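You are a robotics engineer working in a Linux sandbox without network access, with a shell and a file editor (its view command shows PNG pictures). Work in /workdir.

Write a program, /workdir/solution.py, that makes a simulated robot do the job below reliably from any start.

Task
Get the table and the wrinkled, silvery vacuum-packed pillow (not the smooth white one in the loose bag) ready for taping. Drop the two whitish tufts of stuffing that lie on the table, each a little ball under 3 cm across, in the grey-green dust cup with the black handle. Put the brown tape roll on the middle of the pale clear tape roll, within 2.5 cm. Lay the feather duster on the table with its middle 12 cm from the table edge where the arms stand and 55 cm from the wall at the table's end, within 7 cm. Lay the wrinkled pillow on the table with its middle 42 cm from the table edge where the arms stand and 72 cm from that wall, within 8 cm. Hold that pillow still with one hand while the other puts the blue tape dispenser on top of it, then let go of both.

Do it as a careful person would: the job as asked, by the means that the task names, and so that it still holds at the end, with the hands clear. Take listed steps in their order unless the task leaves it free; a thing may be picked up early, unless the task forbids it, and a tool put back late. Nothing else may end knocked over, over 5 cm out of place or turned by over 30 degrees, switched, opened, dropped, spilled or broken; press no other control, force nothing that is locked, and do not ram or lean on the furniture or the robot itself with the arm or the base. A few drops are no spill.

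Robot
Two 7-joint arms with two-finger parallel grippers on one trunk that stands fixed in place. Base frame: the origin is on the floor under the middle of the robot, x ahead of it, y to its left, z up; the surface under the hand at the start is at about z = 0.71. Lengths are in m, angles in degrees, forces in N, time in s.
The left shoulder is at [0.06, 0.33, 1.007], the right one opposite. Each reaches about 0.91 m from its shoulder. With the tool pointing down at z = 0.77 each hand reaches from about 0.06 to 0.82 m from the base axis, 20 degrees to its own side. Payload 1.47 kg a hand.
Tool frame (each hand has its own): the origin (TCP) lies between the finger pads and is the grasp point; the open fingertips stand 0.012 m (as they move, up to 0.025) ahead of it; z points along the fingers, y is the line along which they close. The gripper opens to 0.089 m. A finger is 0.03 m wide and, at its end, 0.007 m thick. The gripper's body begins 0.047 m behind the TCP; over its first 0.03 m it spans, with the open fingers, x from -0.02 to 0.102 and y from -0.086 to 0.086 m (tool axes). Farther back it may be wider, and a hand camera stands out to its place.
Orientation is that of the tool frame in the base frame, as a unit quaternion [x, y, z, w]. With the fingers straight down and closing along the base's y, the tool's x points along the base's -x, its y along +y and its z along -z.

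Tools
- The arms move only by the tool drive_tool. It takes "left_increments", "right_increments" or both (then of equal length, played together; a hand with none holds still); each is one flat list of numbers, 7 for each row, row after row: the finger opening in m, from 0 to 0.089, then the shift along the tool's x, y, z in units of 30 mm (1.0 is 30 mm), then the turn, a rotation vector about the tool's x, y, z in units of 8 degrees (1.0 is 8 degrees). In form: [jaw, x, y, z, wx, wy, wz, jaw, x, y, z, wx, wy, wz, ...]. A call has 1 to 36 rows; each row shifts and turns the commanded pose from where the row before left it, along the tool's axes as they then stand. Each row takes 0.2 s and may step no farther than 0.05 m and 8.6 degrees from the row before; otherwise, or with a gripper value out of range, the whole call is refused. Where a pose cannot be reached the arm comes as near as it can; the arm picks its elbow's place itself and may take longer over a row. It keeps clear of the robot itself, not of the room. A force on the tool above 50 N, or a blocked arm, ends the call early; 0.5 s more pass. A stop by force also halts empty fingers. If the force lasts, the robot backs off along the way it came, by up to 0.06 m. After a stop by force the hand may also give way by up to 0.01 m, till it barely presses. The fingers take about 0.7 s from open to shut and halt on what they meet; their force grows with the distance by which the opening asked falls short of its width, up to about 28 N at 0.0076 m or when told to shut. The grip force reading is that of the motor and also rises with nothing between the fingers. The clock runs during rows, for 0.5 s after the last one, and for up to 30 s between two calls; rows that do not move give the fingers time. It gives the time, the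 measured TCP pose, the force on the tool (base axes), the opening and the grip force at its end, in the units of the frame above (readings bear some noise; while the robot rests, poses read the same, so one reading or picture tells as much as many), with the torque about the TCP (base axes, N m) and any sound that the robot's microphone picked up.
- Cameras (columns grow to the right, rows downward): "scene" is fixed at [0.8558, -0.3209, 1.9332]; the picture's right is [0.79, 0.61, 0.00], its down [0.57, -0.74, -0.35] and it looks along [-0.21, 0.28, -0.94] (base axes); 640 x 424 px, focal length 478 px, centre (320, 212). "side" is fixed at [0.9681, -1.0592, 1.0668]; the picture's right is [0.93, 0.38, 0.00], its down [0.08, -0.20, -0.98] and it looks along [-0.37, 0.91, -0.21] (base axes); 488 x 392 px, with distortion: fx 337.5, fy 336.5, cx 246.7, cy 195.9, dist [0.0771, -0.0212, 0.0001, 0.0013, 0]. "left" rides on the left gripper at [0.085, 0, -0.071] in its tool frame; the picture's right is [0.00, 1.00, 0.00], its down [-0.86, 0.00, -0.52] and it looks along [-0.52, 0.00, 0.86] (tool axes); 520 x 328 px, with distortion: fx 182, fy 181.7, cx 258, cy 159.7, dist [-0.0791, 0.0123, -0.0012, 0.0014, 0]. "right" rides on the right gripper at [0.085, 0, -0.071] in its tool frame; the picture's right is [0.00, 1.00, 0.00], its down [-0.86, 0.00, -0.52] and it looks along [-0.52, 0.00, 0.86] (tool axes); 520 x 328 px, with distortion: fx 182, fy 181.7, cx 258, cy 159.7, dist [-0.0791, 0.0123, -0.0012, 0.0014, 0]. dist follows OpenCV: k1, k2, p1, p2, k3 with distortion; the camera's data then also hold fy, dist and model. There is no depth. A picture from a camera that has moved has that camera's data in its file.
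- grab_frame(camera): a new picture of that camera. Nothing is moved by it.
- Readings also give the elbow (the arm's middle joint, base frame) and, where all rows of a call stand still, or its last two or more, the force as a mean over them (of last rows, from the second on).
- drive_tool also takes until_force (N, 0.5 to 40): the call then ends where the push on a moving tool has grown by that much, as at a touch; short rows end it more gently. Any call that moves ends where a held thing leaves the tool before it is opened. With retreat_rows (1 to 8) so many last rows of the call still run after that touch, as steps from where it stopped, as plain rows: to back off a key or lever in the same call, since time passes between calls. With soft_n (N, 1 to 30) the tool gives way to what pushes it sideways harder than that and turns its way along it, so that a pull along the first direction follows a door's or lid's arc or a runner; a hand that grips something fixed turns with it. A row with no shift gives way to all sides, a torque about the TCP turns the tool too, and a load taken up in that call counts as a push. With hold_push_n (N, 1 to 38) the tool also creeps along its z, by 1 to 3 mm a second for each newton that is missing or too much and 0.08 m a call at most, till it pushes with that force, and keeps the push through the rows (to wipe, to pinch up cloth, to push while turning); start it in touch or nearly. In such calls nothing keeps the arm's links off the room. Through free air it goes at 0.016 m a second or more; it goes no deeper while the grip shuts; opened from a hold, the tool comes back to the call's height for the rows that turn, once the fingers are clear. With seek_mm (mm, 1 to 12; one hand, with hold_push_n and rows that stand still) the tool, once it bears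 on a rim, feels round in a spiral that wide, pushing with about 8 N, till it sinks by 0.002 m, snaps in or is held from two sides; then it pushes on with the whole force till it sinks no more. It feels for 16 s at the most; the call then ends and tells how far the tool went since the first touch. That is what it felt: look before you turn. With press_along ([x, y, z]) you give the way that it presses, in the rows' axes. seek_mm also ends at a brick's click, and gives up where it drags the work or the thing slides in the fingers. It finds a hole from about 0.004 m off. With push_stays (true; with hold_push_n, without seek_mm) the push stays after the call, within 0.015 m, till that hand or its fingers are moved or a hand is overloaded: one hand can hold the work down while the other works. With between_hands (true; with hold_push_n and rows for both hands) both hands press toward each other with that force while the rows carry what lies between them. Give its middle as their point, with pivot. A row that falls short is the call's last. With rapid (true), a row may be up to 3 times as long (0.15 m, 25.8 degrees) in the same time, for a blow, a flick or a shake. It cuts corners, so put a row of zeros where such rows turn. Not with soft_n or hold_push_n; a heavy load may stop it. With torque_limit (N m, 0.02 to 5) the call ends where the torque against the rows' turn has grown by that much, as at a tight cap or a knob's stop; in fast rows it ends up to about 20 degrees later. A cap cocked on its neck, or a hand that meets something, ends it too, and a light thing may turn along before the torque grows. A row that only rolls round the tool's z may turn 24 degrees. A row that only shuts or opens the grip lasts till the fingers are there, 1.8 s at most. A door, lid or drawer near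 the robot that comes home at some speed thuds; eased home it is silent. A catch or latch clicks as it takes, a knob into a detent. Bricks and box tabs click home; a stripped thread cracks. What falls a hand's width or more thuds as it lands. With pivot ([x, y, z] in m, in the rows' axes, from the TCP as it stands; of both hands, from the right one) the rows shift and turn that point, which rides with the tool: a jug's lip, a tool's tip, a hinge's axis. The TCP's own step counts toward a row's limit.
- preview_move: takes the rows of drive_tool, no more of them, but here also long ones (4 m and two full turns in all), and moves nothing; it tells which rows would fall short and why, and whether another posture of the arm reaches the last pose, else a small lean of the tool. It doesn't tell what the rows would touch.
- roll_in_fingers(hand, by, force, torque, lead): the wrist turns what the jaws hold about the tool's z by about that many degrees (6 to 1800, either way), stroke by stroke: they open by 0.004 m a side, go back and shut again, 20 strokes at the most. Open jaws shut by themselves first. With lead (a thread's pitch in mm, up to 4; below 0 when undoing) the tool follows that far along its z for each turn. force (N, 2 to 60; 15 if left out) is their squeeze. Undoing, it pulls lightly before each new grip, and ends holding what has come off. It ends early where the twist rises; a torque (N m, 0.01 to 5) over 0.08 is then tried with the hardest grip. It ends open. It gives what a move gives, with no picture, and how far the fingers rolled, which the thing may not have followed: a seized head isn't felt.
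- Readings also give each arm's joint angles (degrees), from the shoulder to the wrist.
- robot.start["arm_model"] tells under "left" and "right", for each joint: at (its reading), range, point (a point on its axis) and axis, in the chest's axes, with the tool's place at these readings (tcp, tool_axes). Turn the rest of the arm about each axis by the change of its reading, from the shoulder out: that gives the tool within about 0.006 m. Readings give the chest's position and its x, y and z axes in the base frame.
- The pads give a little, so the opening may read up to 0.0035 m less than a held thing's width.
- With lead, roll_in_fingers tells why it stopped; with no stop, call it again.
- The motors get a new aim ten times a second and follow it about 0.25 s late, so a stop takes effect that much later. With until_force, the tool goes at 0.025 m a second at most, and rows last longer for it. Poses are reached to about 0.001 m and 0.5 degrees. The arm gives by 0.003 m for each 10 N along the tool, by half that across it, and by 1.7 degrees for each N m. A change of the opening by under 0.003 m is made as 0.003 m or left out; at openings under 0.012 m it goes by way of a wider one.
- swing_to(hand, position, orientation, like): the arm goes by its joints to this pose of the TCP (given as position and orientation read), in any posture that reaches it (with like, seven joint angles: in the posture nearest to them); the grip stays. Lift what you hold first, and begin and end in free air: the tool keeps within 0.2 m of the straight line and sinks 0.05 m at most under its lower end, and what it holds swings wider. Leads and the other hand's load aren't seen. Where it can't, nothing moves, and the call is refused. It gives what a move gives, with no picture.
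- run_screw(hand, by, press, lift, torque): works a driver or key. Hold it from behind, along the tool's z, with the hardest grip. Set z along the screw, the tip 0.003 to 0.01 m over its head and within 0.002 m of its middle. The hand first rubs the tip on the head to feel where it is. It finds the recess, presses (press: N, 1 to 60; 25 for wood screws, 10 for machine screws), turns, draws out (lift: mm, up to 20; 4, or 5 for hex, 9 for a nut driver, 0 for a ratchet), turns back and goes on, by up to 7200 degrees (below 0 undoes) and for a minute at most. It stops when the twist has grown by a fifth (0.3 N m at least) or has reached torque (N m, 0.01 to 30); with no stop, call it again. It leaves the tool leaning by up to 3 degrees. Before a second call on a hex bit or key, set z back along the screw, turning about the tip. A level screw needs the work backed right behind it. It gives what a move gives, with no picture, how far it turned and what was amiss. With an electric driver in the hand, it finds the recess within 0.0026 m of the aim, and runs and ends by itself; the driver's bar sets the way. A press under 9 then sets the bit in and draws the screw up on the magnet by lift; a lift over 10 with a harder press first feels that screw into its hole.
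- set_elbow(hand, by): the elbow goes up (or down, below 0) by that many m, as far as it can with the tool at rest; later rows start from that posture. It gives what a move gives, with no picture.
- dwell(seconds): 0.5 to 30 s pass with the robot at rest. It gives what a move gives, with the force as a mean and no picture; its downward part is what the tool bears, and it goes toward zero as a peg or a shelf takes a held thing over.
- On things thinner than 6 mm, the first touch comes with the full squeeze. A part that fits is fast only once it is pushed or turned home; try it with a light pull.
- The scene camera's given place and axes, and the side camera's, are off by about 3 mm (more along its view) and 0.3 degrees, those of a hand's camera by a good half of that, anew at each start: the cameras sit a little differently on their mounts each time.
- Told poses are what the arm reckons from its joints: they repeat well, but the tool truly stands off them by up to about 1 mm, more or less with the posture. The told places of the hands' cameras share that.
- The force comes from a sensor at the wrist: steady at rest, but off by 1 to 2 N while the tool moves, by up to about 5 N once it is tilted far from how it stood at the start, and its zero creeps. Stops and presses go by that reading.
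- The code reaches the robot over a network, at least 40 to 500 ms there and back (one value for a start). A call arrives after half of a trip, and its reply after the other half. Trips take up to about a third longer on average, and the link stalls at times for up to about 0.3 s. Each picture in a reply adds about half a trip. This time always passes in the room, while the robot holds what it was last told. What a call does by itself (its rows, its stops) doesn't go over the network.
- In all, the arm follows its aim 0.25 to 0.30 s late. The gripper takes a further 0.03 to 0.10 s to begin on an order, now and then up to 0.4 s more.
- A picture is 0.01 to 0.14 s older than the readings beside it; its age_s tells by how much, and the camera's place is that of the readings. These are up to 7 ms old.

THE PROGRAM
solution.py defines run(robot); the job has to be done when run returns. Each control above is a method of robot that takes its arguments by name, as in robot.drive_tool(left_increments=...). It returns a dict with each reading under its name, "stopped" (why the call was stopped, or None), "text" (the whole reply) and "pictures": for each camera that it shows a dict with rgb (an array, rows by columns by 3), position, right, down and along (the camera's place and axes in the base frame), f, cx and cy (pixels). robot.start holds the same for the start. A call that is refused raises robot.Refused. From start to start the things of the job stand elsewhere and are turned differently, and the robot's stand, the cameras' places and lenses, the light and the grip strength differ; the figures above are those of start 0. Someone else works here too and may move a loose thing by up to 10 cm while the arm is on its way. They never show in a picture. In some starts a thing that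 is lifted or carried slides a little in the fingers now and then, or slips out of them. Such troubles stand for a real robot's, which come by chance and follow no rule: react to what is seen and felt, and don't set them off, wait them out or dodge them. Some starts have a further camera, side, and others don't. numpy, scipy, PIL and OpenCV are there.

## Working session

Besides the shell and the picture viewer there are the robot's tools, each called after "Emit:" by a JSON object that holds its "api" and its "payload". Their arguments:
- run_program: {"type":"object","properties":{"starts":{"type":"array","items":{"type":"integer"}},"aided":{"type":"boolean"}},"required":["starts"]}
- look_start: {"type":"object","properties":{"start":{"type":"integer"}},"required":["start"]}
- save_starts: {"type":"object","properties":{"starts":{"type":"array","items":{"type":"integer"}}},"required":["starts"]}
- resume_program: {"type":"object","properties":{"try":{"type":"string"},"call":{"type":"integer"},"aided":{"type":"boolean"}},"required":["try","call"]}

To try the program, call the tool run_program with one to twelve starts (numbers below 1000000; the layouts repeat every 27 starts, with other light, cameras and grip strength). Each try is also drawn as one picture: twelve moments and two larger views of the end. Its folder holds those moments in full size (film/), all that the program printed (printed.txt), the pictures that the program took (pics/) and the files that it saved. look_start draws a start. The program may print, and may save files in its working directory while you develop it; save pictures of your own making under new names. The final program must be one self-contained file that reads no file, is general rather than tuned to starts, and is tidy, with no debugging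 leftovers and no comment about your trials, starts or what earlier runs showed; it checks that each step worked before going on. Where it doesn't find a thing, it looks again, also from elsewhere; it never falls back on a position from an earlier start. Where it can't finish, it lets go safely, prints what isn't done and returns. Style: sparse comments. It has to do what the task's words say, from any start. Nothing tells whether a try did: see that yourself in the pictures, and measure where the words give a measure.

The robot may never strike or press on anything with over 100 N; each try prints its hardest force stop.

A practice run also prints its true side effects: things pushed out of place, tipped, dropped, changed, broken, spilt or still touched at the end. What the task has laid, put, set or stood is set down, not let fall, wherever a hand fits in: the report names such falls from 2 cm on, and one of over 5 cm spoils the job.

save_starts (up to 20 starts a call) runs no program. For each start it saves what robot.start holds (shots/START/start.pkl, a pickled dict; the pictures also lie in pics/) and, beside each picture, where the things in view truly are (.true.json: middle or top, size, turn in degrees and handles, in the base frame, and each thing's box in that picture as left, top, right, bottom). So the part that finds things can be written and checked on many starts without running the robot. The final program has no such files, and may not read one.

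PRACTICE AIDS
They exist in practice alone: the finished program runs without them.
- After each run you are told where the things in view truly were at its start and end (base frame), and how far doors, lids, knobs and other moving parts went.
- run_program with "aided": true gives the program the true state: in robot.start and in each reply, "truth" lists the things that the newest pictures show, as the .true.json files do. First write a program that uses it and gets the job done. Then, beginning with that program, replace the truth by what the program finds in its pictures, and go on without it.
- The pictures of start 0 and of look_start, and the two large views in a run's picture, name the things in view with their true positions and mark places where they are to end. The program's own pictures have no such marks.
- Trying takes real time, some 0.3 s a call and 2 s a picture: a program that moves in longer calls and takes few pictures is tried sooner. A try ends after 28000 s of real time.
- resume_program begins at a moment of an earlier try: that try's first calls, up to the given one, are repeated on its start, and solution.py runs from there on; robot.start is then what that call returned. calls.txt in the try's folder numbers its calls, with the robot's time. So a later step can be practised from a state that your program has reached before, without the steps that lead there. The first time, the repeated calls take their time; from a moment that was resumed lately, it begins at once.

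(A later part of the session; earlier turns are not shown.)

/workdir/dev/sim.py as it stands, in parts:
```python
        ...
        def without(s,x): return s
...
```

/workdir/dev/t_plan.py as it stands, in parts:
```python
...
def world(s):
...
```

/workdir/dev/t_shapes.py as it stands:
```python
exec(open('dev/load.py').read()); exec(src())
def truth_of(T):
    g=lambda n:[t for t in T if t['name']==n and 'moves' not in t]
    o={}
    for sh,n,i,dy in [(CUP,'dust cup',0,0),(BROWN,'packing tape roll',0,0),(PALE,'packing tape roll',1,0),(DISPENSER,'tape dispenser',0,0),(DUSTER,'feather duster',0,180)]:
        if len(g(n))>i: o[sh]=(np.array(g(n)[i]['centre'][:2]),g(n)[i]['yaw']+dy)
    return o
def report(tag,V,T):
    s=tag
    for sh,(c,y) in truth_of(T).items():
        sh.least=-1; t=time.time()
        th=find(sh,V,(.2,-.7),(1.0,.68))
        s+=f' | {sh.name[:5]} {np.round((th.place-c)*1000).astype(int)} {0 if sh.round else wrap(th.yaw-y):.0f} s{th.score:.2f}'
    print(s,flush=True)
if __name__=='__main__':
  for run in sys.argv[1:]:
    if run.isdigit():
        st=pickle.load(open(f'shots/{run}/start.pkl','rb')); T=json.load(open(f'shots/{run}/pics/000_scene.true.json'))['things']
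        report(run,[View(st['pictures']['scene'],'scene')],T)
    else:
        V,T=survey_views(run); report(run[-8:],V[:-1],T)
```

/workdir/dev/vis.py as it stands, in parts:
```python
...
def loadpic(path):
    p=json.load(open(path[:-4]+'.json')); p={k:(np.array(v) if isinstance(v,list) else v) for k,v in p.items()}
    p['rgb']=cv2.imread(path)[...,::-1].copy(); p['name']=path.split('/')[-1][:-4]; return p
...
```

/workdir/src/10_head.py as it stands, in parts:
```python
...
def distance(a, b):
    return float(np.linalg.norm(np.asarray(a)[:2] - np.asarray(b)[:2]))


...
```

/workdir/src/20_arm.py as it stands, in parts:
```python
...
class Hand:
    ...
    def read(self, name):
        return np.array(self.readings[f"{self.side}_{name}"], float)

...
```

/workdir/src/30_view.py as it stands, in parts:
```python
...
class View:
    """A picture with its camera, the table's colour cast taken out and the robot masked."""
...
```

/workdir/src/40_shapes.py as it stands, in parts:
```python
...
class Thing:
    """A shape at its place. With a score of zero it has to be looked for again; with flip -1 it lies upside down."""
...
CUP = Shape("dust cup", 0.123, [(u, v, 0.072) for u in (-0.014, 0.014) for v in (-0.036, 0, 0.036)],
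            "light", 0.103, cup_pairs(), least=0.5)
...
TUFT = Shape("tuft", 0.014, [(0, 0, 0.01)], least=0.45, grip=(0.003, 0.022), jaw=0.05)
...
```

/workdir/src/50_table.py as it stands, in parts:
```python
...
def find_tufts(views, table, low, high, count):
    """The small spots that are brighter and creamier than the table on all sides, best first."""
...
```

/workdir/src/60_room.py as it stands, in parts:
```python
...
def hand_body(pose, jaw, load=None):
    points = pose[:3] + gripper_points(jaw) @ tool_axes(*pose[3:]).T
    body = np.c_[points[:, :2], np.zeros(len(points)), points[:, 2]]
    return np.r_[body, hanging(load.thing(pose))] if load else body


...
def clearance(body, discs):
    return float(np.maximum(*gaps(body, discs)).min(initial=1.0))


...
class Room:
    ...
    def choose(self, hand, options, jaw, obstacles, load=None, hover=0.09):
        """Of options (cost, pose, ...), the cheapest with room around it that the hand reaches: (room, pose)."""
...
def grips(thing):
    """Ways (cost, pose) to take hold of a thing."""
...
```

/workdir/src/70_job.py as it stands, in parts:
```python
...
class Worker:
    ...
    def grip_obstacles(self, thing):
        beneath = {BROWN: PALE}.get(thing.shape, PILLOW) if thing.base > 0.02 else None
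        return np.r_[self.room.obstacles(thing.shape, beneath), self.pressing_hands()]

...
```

View /workdir/runs/031_start68/film.png

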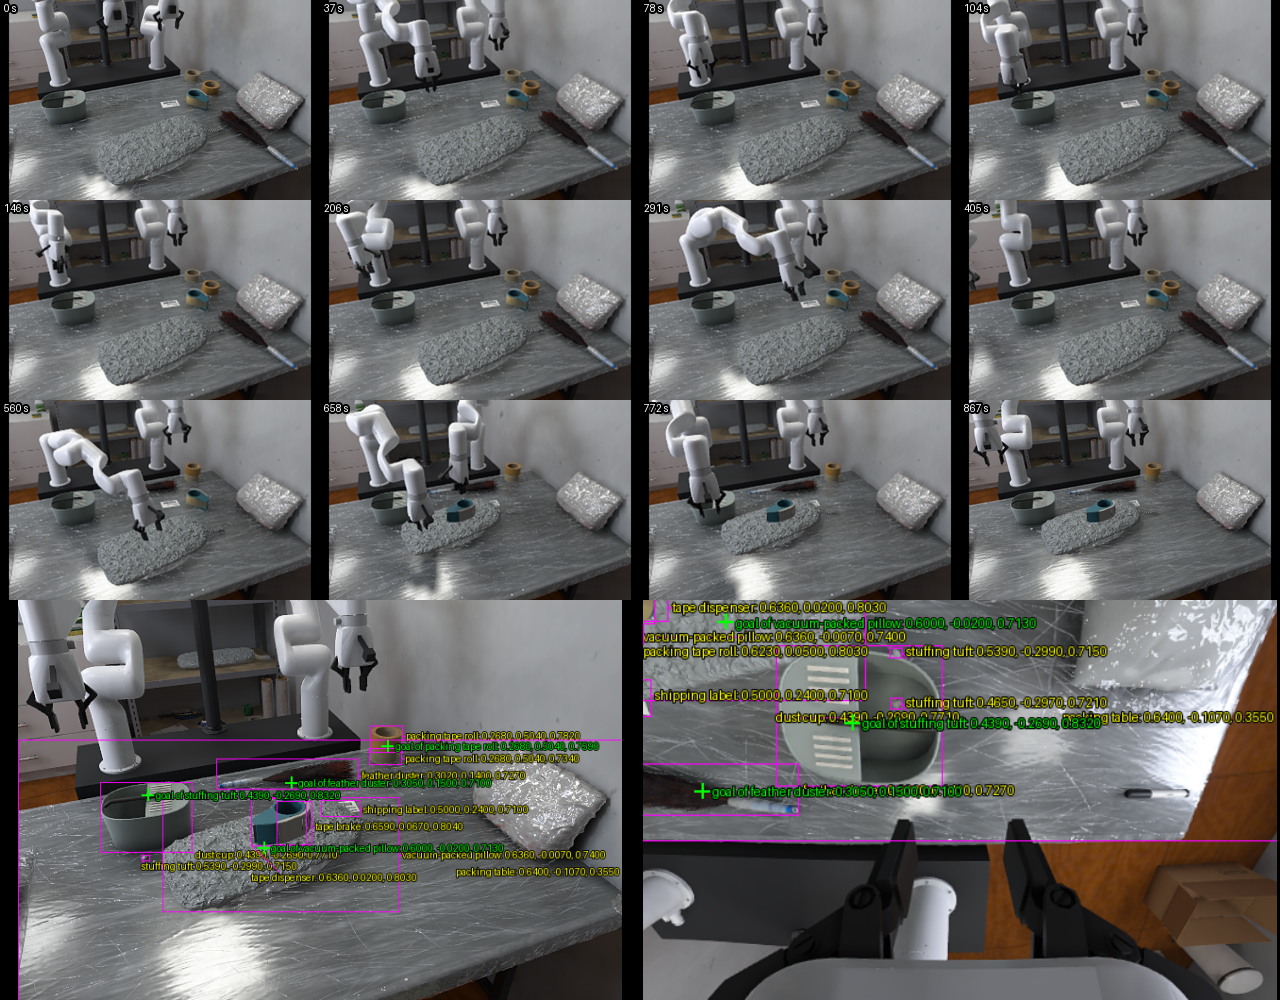

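```bash
cd /workdir && ls runs/031_start68/pics | grep png | tr '\n' ' ' | cut -c1-700; echo; cat runs/031_start68/pics/020_right.json 2>/dev/null | cut -c1-600; echo; cat > /tmp/t4.py <<'E'
exec(open("dev/t_plan.py").read().split("\nif __name__")[0])
np.set_printoptions(suppress=True,precision=3)
job,tufts,wall=world(14); room=job.room; room.things[CUP].place=np.array([.439,-.269]); t=Thing(TUFT,(.539,-.299))
print('choose',room.choose(job.right,grips(t),TUFT.jaw,job.grip_obstacles(t)))
print('best room',max(clearance(hand_body(np.array(p),.05),job.grip_obstacles(t)) for c,p in grips(t)))
fs=[f for f in sorted(glob.glob('runs/031_start68/pics/*.png')) if '/000_' not in f]
for f in fs[17:42]:
    v=View(loadpic(f),'right'); 
    if distance(v.origin,t.place)>.25: continue
    w=v.without([room.things[CUP]]); o=[]
    for q in (v,w):
        s=[x for x in find_tufts([q],room.table,t.place-.03,t.place+.03,1)][0]; o.append(f'{s.score:.2f} e{distance(s.place,t.place)*1000:.0f}')
    print(f[-14:],v.origin,o)
E
python3 /tmp/t4.py; python3 - <<'E'
import re
L=[l.split() for l in open('/workdir/runs/031_start80/calls.txt')]
print(' '.join(f"{l[0]}:{l[1]}:{l[3][:2]}" for l in L[85:175]))
E
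```

```text
000_left.png 000_right.png 000_scene.png 000_side.png 007_right.png 010_right.png 016_right.png 019_right.png 023_right.png 026_right.png 028_right.png 030_right.png 033_right.png 035_right.png 037_right.png 042_left.png 047_left.png 049_left.png 051_left.png 054_left.png 056_left.png 061_right.png 063_right.png 067_right.png 070_right.png 072_right.png 086_right.png 095_right.png 097_right.png 102_right.png 107_right.png 114_right.png 122_right.png 125_right.png 127_right.png 129_right.png 132_right.png 136_right.png 138_right.png 140_right.png 143_right.png 145_right.png 150_right.png 154_right.png 156_right.png 159_right.png 161_right.png 169_right.png 172_right.png 175_right.png 177_righ


choose (-1.0, None)
best room -0.00749041042967076
/061_right.png [ 0.553 -0.3    0.952] ['0.90 e1', '0.90 e2']
/063_right.png [ 0.454 -0.267  1.033] ['0.07 e18', '0.00 e36']
/070_right.png [ 0.462 -0.267  1.033] ['0.08 e12', '0.00 e36']
/086_right.png [ 0.562 -0.327  0.976] ['1.01 e1', '0.92 e3']
/095_right.png [ 0.56  -0.322  0.976] ['1.03 e2', '0.99 e3']
/102_right.png [ 0.743 -0.319  0.897] ['0.40 e3', '0.18 e7']
/129_right.png [ 0.479 -0.151  1.003] ['0.04 e22', '0.00 e36']
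/132_right.png [ 0.481 -0.362  1.003] ['0.56 e1', '0.06 e21']
/140_right.png [ 0.681 -0.361  1.004] ['0.95 e3', '0.25 e7']
/143_right.png [ 0.681 -0.154  1.003] ['0.18 e15', '0.11 e16']
86:156.9:gr 87:159.2:dr 88:160.4:sw 89:163.8:dr 90:164.1:gr 91:167.2:dr 92:167.4:gr 93:171.6:dr 94:171.8:gr 95:173.9:dr 96:178.5:dr 97:180.3:dr 98:181.7:dr 99:186.3:dr 100:186.5:gr 101:188.4:dr 102:189.4:dr 103:190.4:dr 104:191.8:dr 105:194.7:dr 106:196.1:dr 107:197.4:dr 108:199.6:dr 109:201.6:dr 110:203.6:dr 111:205.2:dr 112:205.5:gr 113:206.8:sw 114:208.2:dr 115:208.4:gr 116:210.8:dr 117:211.1:gr 118:212.6:dr 119:213.9:sw 120:216.1:dr 121:217.5:sw 122:218.9:dr 123:220.2:sw 124:221.5:dr 125:221.7:gr 126:225.0:dr 127:225.2:gr 128:226.5:dr 129:231.1:dr 130:232.8:dr 131:234.2:dr 132:238.1:dr 133:238.3:gr 134:239.4:dr 135:245.5:dr 136:246.8:dr 137:249.6:dr 138:251.0:dr 139:252.2:dr 140:253.6:dr 141:255.4:dr 142:256.8:sw 143:259.0:dr 144:262.5:dr 145:262.7:gr 146:265.0:dr 147:269.6:dr 148:272.0:dr 149:273.4:dr 150:277.9:dr 151:279.4:sw 152:283.8:dr 153:284.0:gr 154:285.5:sw 155:286.5:dr 156:290.9:dr 157:292.3:dr 158:294.6:dr 159:296.0:dr 160:298.0:dr 161:300.0:dr 162:301.8:dr 163:302.0:gr 164:303.6:dr 165:303.9:gr 166:310.1:dr 167:311.3:sw 168:312.9:dr 169:313.2:gr 170:315.1:dr 171:317.7:dr 172:317.9:gr 173:320.1:dr 174:321.4:sw 175:323.3:dr
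```

View /workdir/runs/031_start80/film.png

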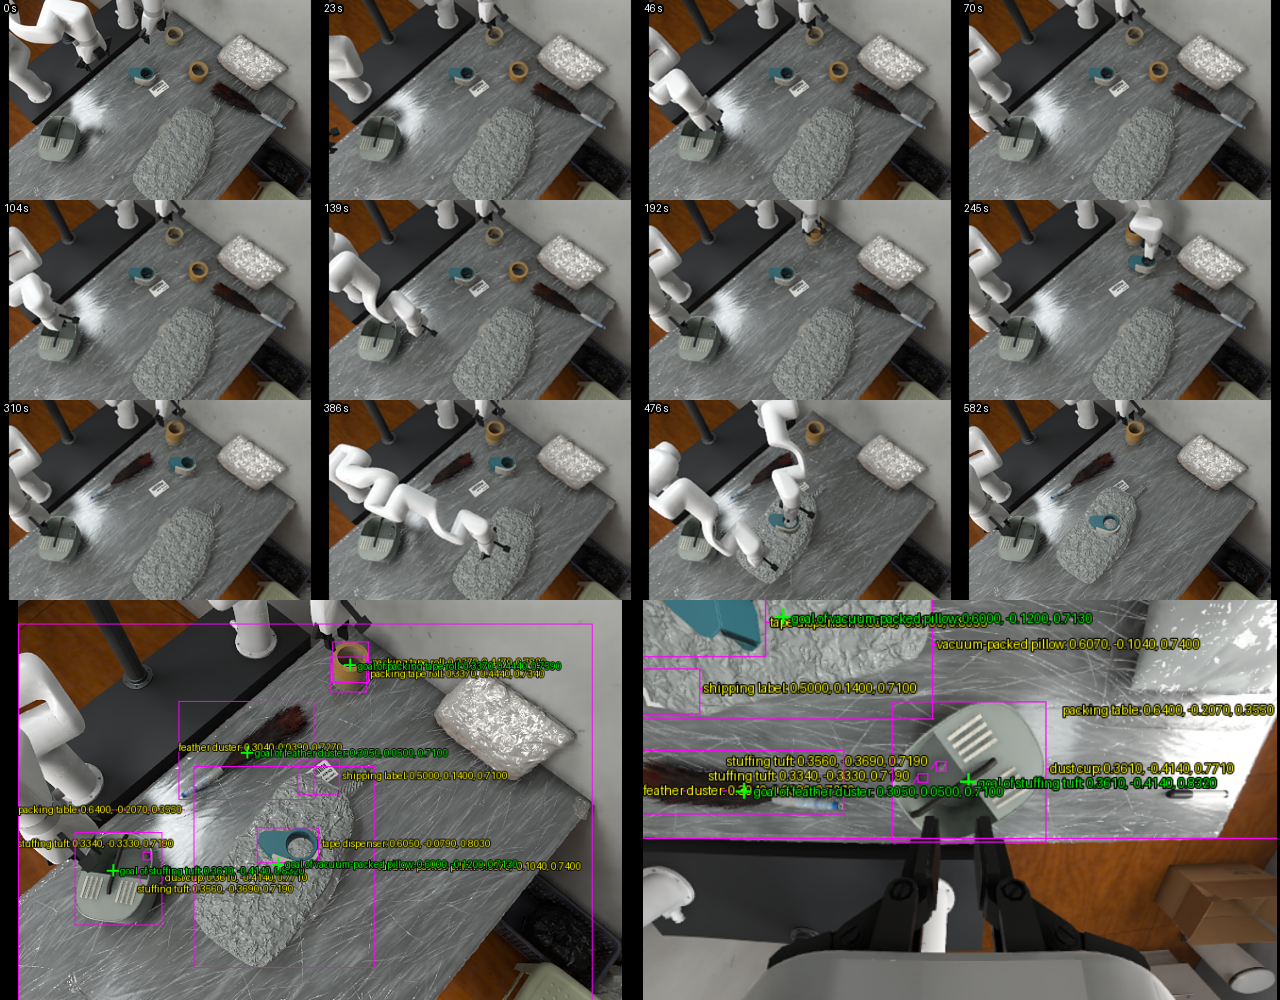

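```bash
cd /workdir && wc -l src/*.py && cat dev/build.sh && cat src/10_head.py src/20_arm.py
```

```text
  111 src/10_head.py
  242 src/20_arm.py
  143 src/30_view.py
  172 src/40_shapes.py
  120 src/50_table.py
  200 src/60_room.py
  323 src/70_job.py
  301 src/80_steps.py
 1612 total
#!/bin/sh
# usage: dev/build.sh [extra files appended]
cd /workdir && cat src/*.py "$@" > solution.py && python3 -c "import ast;ast.parse(open('solution.py').read())" && wc -l solution.py
"""Readies the packing table: tufts into the cup, roll on roll, duster and pillow laid, dispenser on the pillow."""
import contextlib
import copy
import functools
import itertools

import cv2
import numpy as np
from scipy import ndimage
from scipy.spatial.transform import Rotation

TABLE, DEPTH = 0.71, 0.92
ELBOW_ROOM = 0.16
LEEWAY = 0.1  # how far someone may have moved a thing since it was last seen
PARKED = {"left": (0.38, 0.33, 1.03, 0, 10), "right": (0.38, -0.40, 1.03, 0, 10)}
POSE_SCALE = np.array([1, 1, 1, 0.002, 0.002])


class Failed(Exception):
    """A step cannot be finished."""


class Missed(Failed):
    """The fingers did not get hold of a thing."""


class Slipped(Failed):
    """The carried thing has left the fingers."""

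    def __init__(self, thing):
        super().__init__(f"the {thing.shape.name} slipped out of the fingers")
        self.thing = thing


def wrap(angle):
    return (angle + 180.0) % 360.0 - 180.0


def heading(angle):
    return np.array([np.cos(np.radians(angle)), np.sin(np.radians(angle))])


def bearing(vector):
    return float(np.degrees(np.arctan2(vector[1], vector[0])))


def distance(a, b):
    return float(np.linalg.norm(np.asarray(a)[:2] - np.asarray(b)[:2]))


def turned(points, angle):
    c, s = heading(angle)
    return np.asarray(points, float) @ np.array([[c, s], [-s, c]])


def tool_axes(yaw, lean):
    """Fingers down with the camera toward yaw; lean tips the fingers to the camera's side."""
    (c, s), (a, b) = heading(yaw), heading(lean)
    return np.array([[c * a, s, c * b], [s * a, -c, s * b], [b, 0.0, -a]])


def between(start, end, step=0.035, turn=7.0):
    """Evenly spaced poses (x, y, z, yaw, lean) after start, up to end."""
    gap = np.asarray(end, float) - start
    count = int(np.ceil(max(np.linalg.norm(gap[:3]) / step, np.hypot(*gap[3:]) / turn, 1)))
    return start + np.outer(np.arange(1, count + 1) / count, gap)


def polyline(poses, step):
    return np.concatenate([poses[:1], *(between(a, b, step, 200 * step) for a, b in zip(poses, poses[1:]))])


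def raised(pose, by):
    return np.asarray(pose, float) + [0, 0, by, 0, 0]


def at_height(pose, height):
    return raised(pose, height - pose[2])


def fingertip(jaw):
    """How far the fingertips stand ahead of the tool point."""
    return float(np.interp(jaw, [0.0, 0.015, 0.03, 0.05, 0.07, 0.089], [0.025, 0.0259, 0.0257, 0.0236, 0.0194, 0.0129]))


def corners(xs, ys, zs):
    return np.array([(x, y, z) for x in xs for y in ys for z in zs])


def gripper_parts(jaw):
    """Convex pieces of the gripper in its tool frame."""
    tip, half = fingertip(jaw), jaw / 2
    parts = [corners((-0.03, 0.022), (-0.056, 0.056), (-0.09, -0.047))]
    for s in (-1, 1):
        parts.append(np.r_[corners((-0.016, 0.016), (s * half, s * (half + 0.008)), (tip,)),
                           corners((-0.016, 0.016), (s * half, s * (half + 0.02)), (tip - 0.045,))])
        parts.append(np.r_[corners((-0.018, 0.018), (s * half, s * (half + 0.028)), (tip - 0.042, tip - 0.058)),
                           corners((-0.018, 0.018), (s * 0.01, s * (0.062 + 0.4 * half)), (-0.06,))])
    return parts


@functools.cache
def gripper_points(jaw):
    """Points all over the gripper and its camera, in the tool frame."""
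    parts = gripper_parts(jaw) + [corners((0.02, 0.104), (-0.03, 0.03), (-0.1, -0.047))]
    return np.unique(np.concatenate([((part[:, None] + part) / 2).reshape(-1, 3) for part in parts]), axis=0)


def tool_height(tips, lean):
    """The tool point's height that puts the lowest edge of the shut fingers this far over the table."""
    return TABLE + tips + 0.026 * np.cos(np.radians(lean)) + 0.016 * np.sin(np.radians(abs(lean)))


EASY = np.array([(-170, 170), (-110, 110), (-20, 20), (30, 179), (-150, 150), (15, 170), (-150, 150)])


class Linkage:
    """Kinematics of one arm in the base frame, joint angles in radians."""

    def __init__(self, start, side):
        model = start["arm_model"][side]
        origin, chest = np.array(start["chest position"]), np.array(start["chest axes"]).T
        self.zero, self.range = np.radians(model["at"]), np.radians(model["range"])
        self.points = np.array(model["point"]) @ chest.T + origin
        self.axes = np.array(model["axis"]) @ chest.T
        self.axes /= np.linalg.norm(self.axes, axis=1, keepdims=True)
        self.tcp = chest @ model["tcp"] + origin
        self.tool = Rotation.from_matrix(chest @ np.array(model["tool_axes"]).T).as_matrix()
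        self.shoulder = self.points[0]

    def forward(self, joints):
        turn, shift, points, axes = np.eye(3), np.zeros(3), [], []
        for point, axis, angle in zip(self.points, self.axes, joints - self.zero):
            points.append(turn @ point + shift)
            axes.append(turn @ axis)
            step = cv2.Rodrigues(axis * angle)[0]
            turn, shift = turn @ step, shift + turn @ (point - step @ point)
        return turn @ self.tcp + shift, turn @ self.tool, np.array(points), np.array(axes)

    def solve(self, pose, joints, rounds, upright=0):
        """Least joint motion to the pose; the first `upright` rounds also raise the elbow."""
        goal = tool_axes(*pose[3:])
        for k in range(rounds):
            tcp, tool, points, axes = self.forward(joints)
            error = np.r_[pose[:3] - tcp, 0.3 * cv2.Rodrigues(goal @ tool.T)[0].ravel()]
            jacobian = np.vstack([np.cross(axes, tcp - points).T, 0.3 * axes.T])
            inverse = jacobian.T @ np.linalg.inv(jacobian @ jacobian.T + 1e-5 * np.eye(6))
            step = inverse @ error
            if k < upright:
                step -= (np.eye(7) - inverse @ jacobian) @ (joints * [0, 0, 0.9, 0, 0.05, 0, 0])
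            step *= min(1.0, 0.3 / (np.abs(step).max() + 1e-9))
            joints = np.clip(joints + step, self.range[:, 0] + 0.02, self.range[:, 1] - 0.02)
        return joints, np.linalg.norm(error)

    def azimuth(self, pose):
        return bearing(pose[:2] - self.shoulder[:2])

    def unwound(self, pose):
        pose = np.array(pose, float)
        pose[3] = self.azimuth(pose) + wrap(pose[3] - self.azimuth(pose))
        return pose

    def posture(self, pose):
        """Joint angles with the elbow on top, or None if the pose is not comfortably reached."""
        pose = self.unwound(pose)
        swing, roll = np.sign([self.axes[0, 2], -self.axes[6] @ self.tool[:, 2]])
        azimuth = self.azimuth(pose)
        guess = np.radians([swing * azimuth, 10, 0, 110, 0, 60, roll * (pose[3] - azimuth)])
        joints, error = self.solve(pose, guess, 26, upright=20)
        easy = (EASY[:, 0] < np.degrees(joints)) & (np.degrees(joints) < EASY[:, 1])
        return joints if error < 5e-4 and easy.all() else None

    def fold(self, pose):
        """With the elbow on top: about where it stands, seen from above, and how far the wrist is from the shoulder."""
        upper, fore = np.linalg.norm(np.diff(self.points[[1, 3, 5]], axis=0), axis=1)
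        stem = (self.tcp - self.points[5]) @ self.tool
        flange = pose[:3] - stem[2] * tool_axes(*pose[3:])[:, 2] - self.shoulder
        out, up = np.hypot(*flange[:2]) - np.hypot(*stem[:2]), flange[2]
        span = np.hypot(out, up)
        bend = np.arccos(np.clip((upper ** 2 + span ** 2 - fore ** 2) / (2 * upper * span), -1, 1))
        return self.shoulder[:2] + upper * np.cos(np.arctan2(up, out) + bend) * heading(bearing(flange)), span

    def swivel(self, joints):
        """How far the elbow hangs out of the upright plane through shoulder and wrist."""
        points = self.forward(joints)[2]
        across = heading(bearing(points[4] - self.shoulder) + 90)
        return abs((points[3] - self.shoulder)[:2] @ across)


class Load:
    """A thing in the fingers; it stays level as long as the hand keeps its lean."""

    def __init__(self, thing, pose):
        self.shape, self.flip, self.lean = thing.shape, thing.flip, pose[4]
        self.offset, self.turn = turned(thing.place - pose[:2], -pose[3]), thing.yaw - pose[3]
        self.drop = pose[2] - thing.base

    def thing(self, pose):
        place = pose[:2] + turned(self.offset, pose[3])
        return Thing(self.shape, place, pose[3] + self.turn, pose[2] - self.drop, flip=self.flip)

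    def pose(self, place, yaw, base):
        """The hand's pose that brings the thing there."""
        return np.array([*(place - turned(self.offset, yaw - self.turn)), self.drop + base, yaw - self.turn, self.lean])


class Hand:
    """Moves one arm through poses (x, y, z, yaw, lean) and keeps its elbow upright."""

    def __init__(self, robot, side, readings):
        self.robot, self.side, self.readings = robot, side, readings
        self.linkage = Linkage(robot.start, side)
        self.jaw, self.parked = 0.089, np.array(PARKED[side])
        self.load = self.table = self.other = None
        self.pressing = False
        self.aim = self.measured()

    def read(self, name):
        return np.array(self.readings[f"{self.side}_{name}"], float)

    def measured(self):
        return self.read("position"), Rotation.from_quat(self.read("orientation")).as_matrix()

    @property
    def joints(self):
        return np.radians(self.read("joint angles"))

    @property
    def width(self):
        return float(self.read("gripper_width"))

    @property
    def pose(self):
        position, axes = self.aim
        yaw = np.degrees(np.arctan2(axes[0, 1], -axes[1, 1]))
        return self.linkage.unwound([*position, yaw, np.degrees(np.arcsin(axes[2, 0]))])

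    @property
    def upward_force(self):
        return self.read("force")[2]

    def parts(self):
        """Convex pieces of the gripper and the forearm as they stand."""
        position, axes = self.measured()
        elbow, wrist = self.linkage.forward(self.joints)[2][[3, 5]]
        block = corners(*[(-0.06, 0.06)] * 3)
        return ([position + part @ axes.T for part in gripper_parts(self.width)],
                [np.r_[wrist + block, end + block] for end in (elbow, position - 0.1 * axes[:, 2])])

    def note(self, reply):
        self.readings.update(reply)
        if reply["stopped"]:
            self.aim = self.measured()
        if self.load and self.width < self.load.shape.grip[0]:
            thing, self.load = self.load.thing(self.pose), None
            raise Slipped(thing)
        return reply["stopped"]

    def drive(self, poses, **options):
        """Plays one row for each pose; returns why it was stopped, or None."""
        for first in range(0, len(poses), 36):
            rows = []
            for pose in poses[first:first + 36]:
                (position, axes), goal = self.aim, tool_axes(*pose[3:])
                turn = np.degrees(Rotation.from_matrix(axes.T @ goal).as_rotvec())
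                rows += [self.jaw, *(axes.T @ (pose[:3] - position) / 0.03), *(turn / 8)]
                self.aim = np.array(pose[:3]), goal
            stopped = self.note(self.robot.drive_tool(**{f"{self.side}_increments": list(map(float, rows))}, **options))
            if stopped:
                return stopped
        return None

    def swing(self, pose):
        joints = self.linkage.posture(pose)
        if joints is None:
            return False
        axes = tool_axes(*pose[3:])
        try:
            reply = self.robot.swing_to(hand=self.side, position=list(map(float, pose[:3])),
                                        orientation=Rotation.from_matrix(axes).as_quat().tolist(),
                                        like=np.degrees(joints).tolist())
        except self.robot.Refused:
            return False
        self.aim = np.array(pose[:3], float), axes
        return not self.note(reply)

    def straighten(self):
        if not self.swing(self.pose):
            self.note(self.robot.set_elbow(hand=self.side, by=0.2))

    def rest(self, rows=3):
        for _ in range(3):
            if not self.drive([self.pose] * rows):
                break

    def set_jaw(self, opening):
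        self.jaw = opening
        self.rest(4)
        return self.width

    def astray(self, joints, leeway):
        cramped = self.table and self.table.from_wall(self.linkage.forward(joints)[2][3]) < ELBOW_ROOM
        return self.linkage.swivel(joints) > (0.012 if cramped else leeway)

    def move(self, *poses, step=0.035):
        """Straight lines through free air, in stages between which the elbow is set upright."""
        path = polyline([self.pose, *map(self.linkage.unwound, poses)], step)[1:]
        setbacks = 0
        while len(path):
            if self.astray(self.joints, 0.025):
                self.straighten()
            joints, stage = self.joints, [self.pose]
            for pose in path:
                joints = self.linkage.solve(pose, joints, 2)[0]
                stage.append(pose)
                if len(stage) > 3 and self.astray(joints, 0.04):
                    break
            stopped = self.drive(stage[1:])
            position, axes = self.measured()
            arrived = np.linalg.norm(position - self.aim[0]) < 0.004 and np.abs(axes - self.aim[1]).max() < 0.03
            if arrived and not stopped:
                path = path[len(stage) - 1:]
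                continue
            self.aim, setbacks = (position, axes), setbacks + 1
            nearest = np.argmin(np.linalg.norm((stage - self.pose) * POSE_SCALE, axis=1))
            if setbacks > 2 or (stopped and "held thing" not in stopped):
                self.drive(between(self.pose, stage[max(nearest - 1, 0)], 0.02))
                raise Failed(f"the {self.side} arm does not get there: {stopped or 'out of reach'}")
            self.rest()
            path = np.r_[between(self.pose, stage[nearest], step), path[nearest:]]

    def sink(self, height, force=4, step=0.004):
        """Goes straight down to a height; True if it is stopped on the way."""
        return bool(self.drive(between(self.pose, at_height(self.pose, height), step), until_force=force))

    def land(self, height, force, step=0.004):
        """Like sink, but goes on after a stop at which nothing bears the hand."""
        free = self.upward_force
        for _ in range(4):
            if not self.sink(height, force, step):
                return False
            self.rest()
            if self.upward_force > free + 0.6:
                break
        return True

    def press(self, reading):
        """Sinks in small steps until the force reads that much; False if it does not."""
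        for _ in range(16):
            if self.upward_force > reading:
                return True
            self.drive([raised(self.pose, -0.0012)] * 3)
        return False
```

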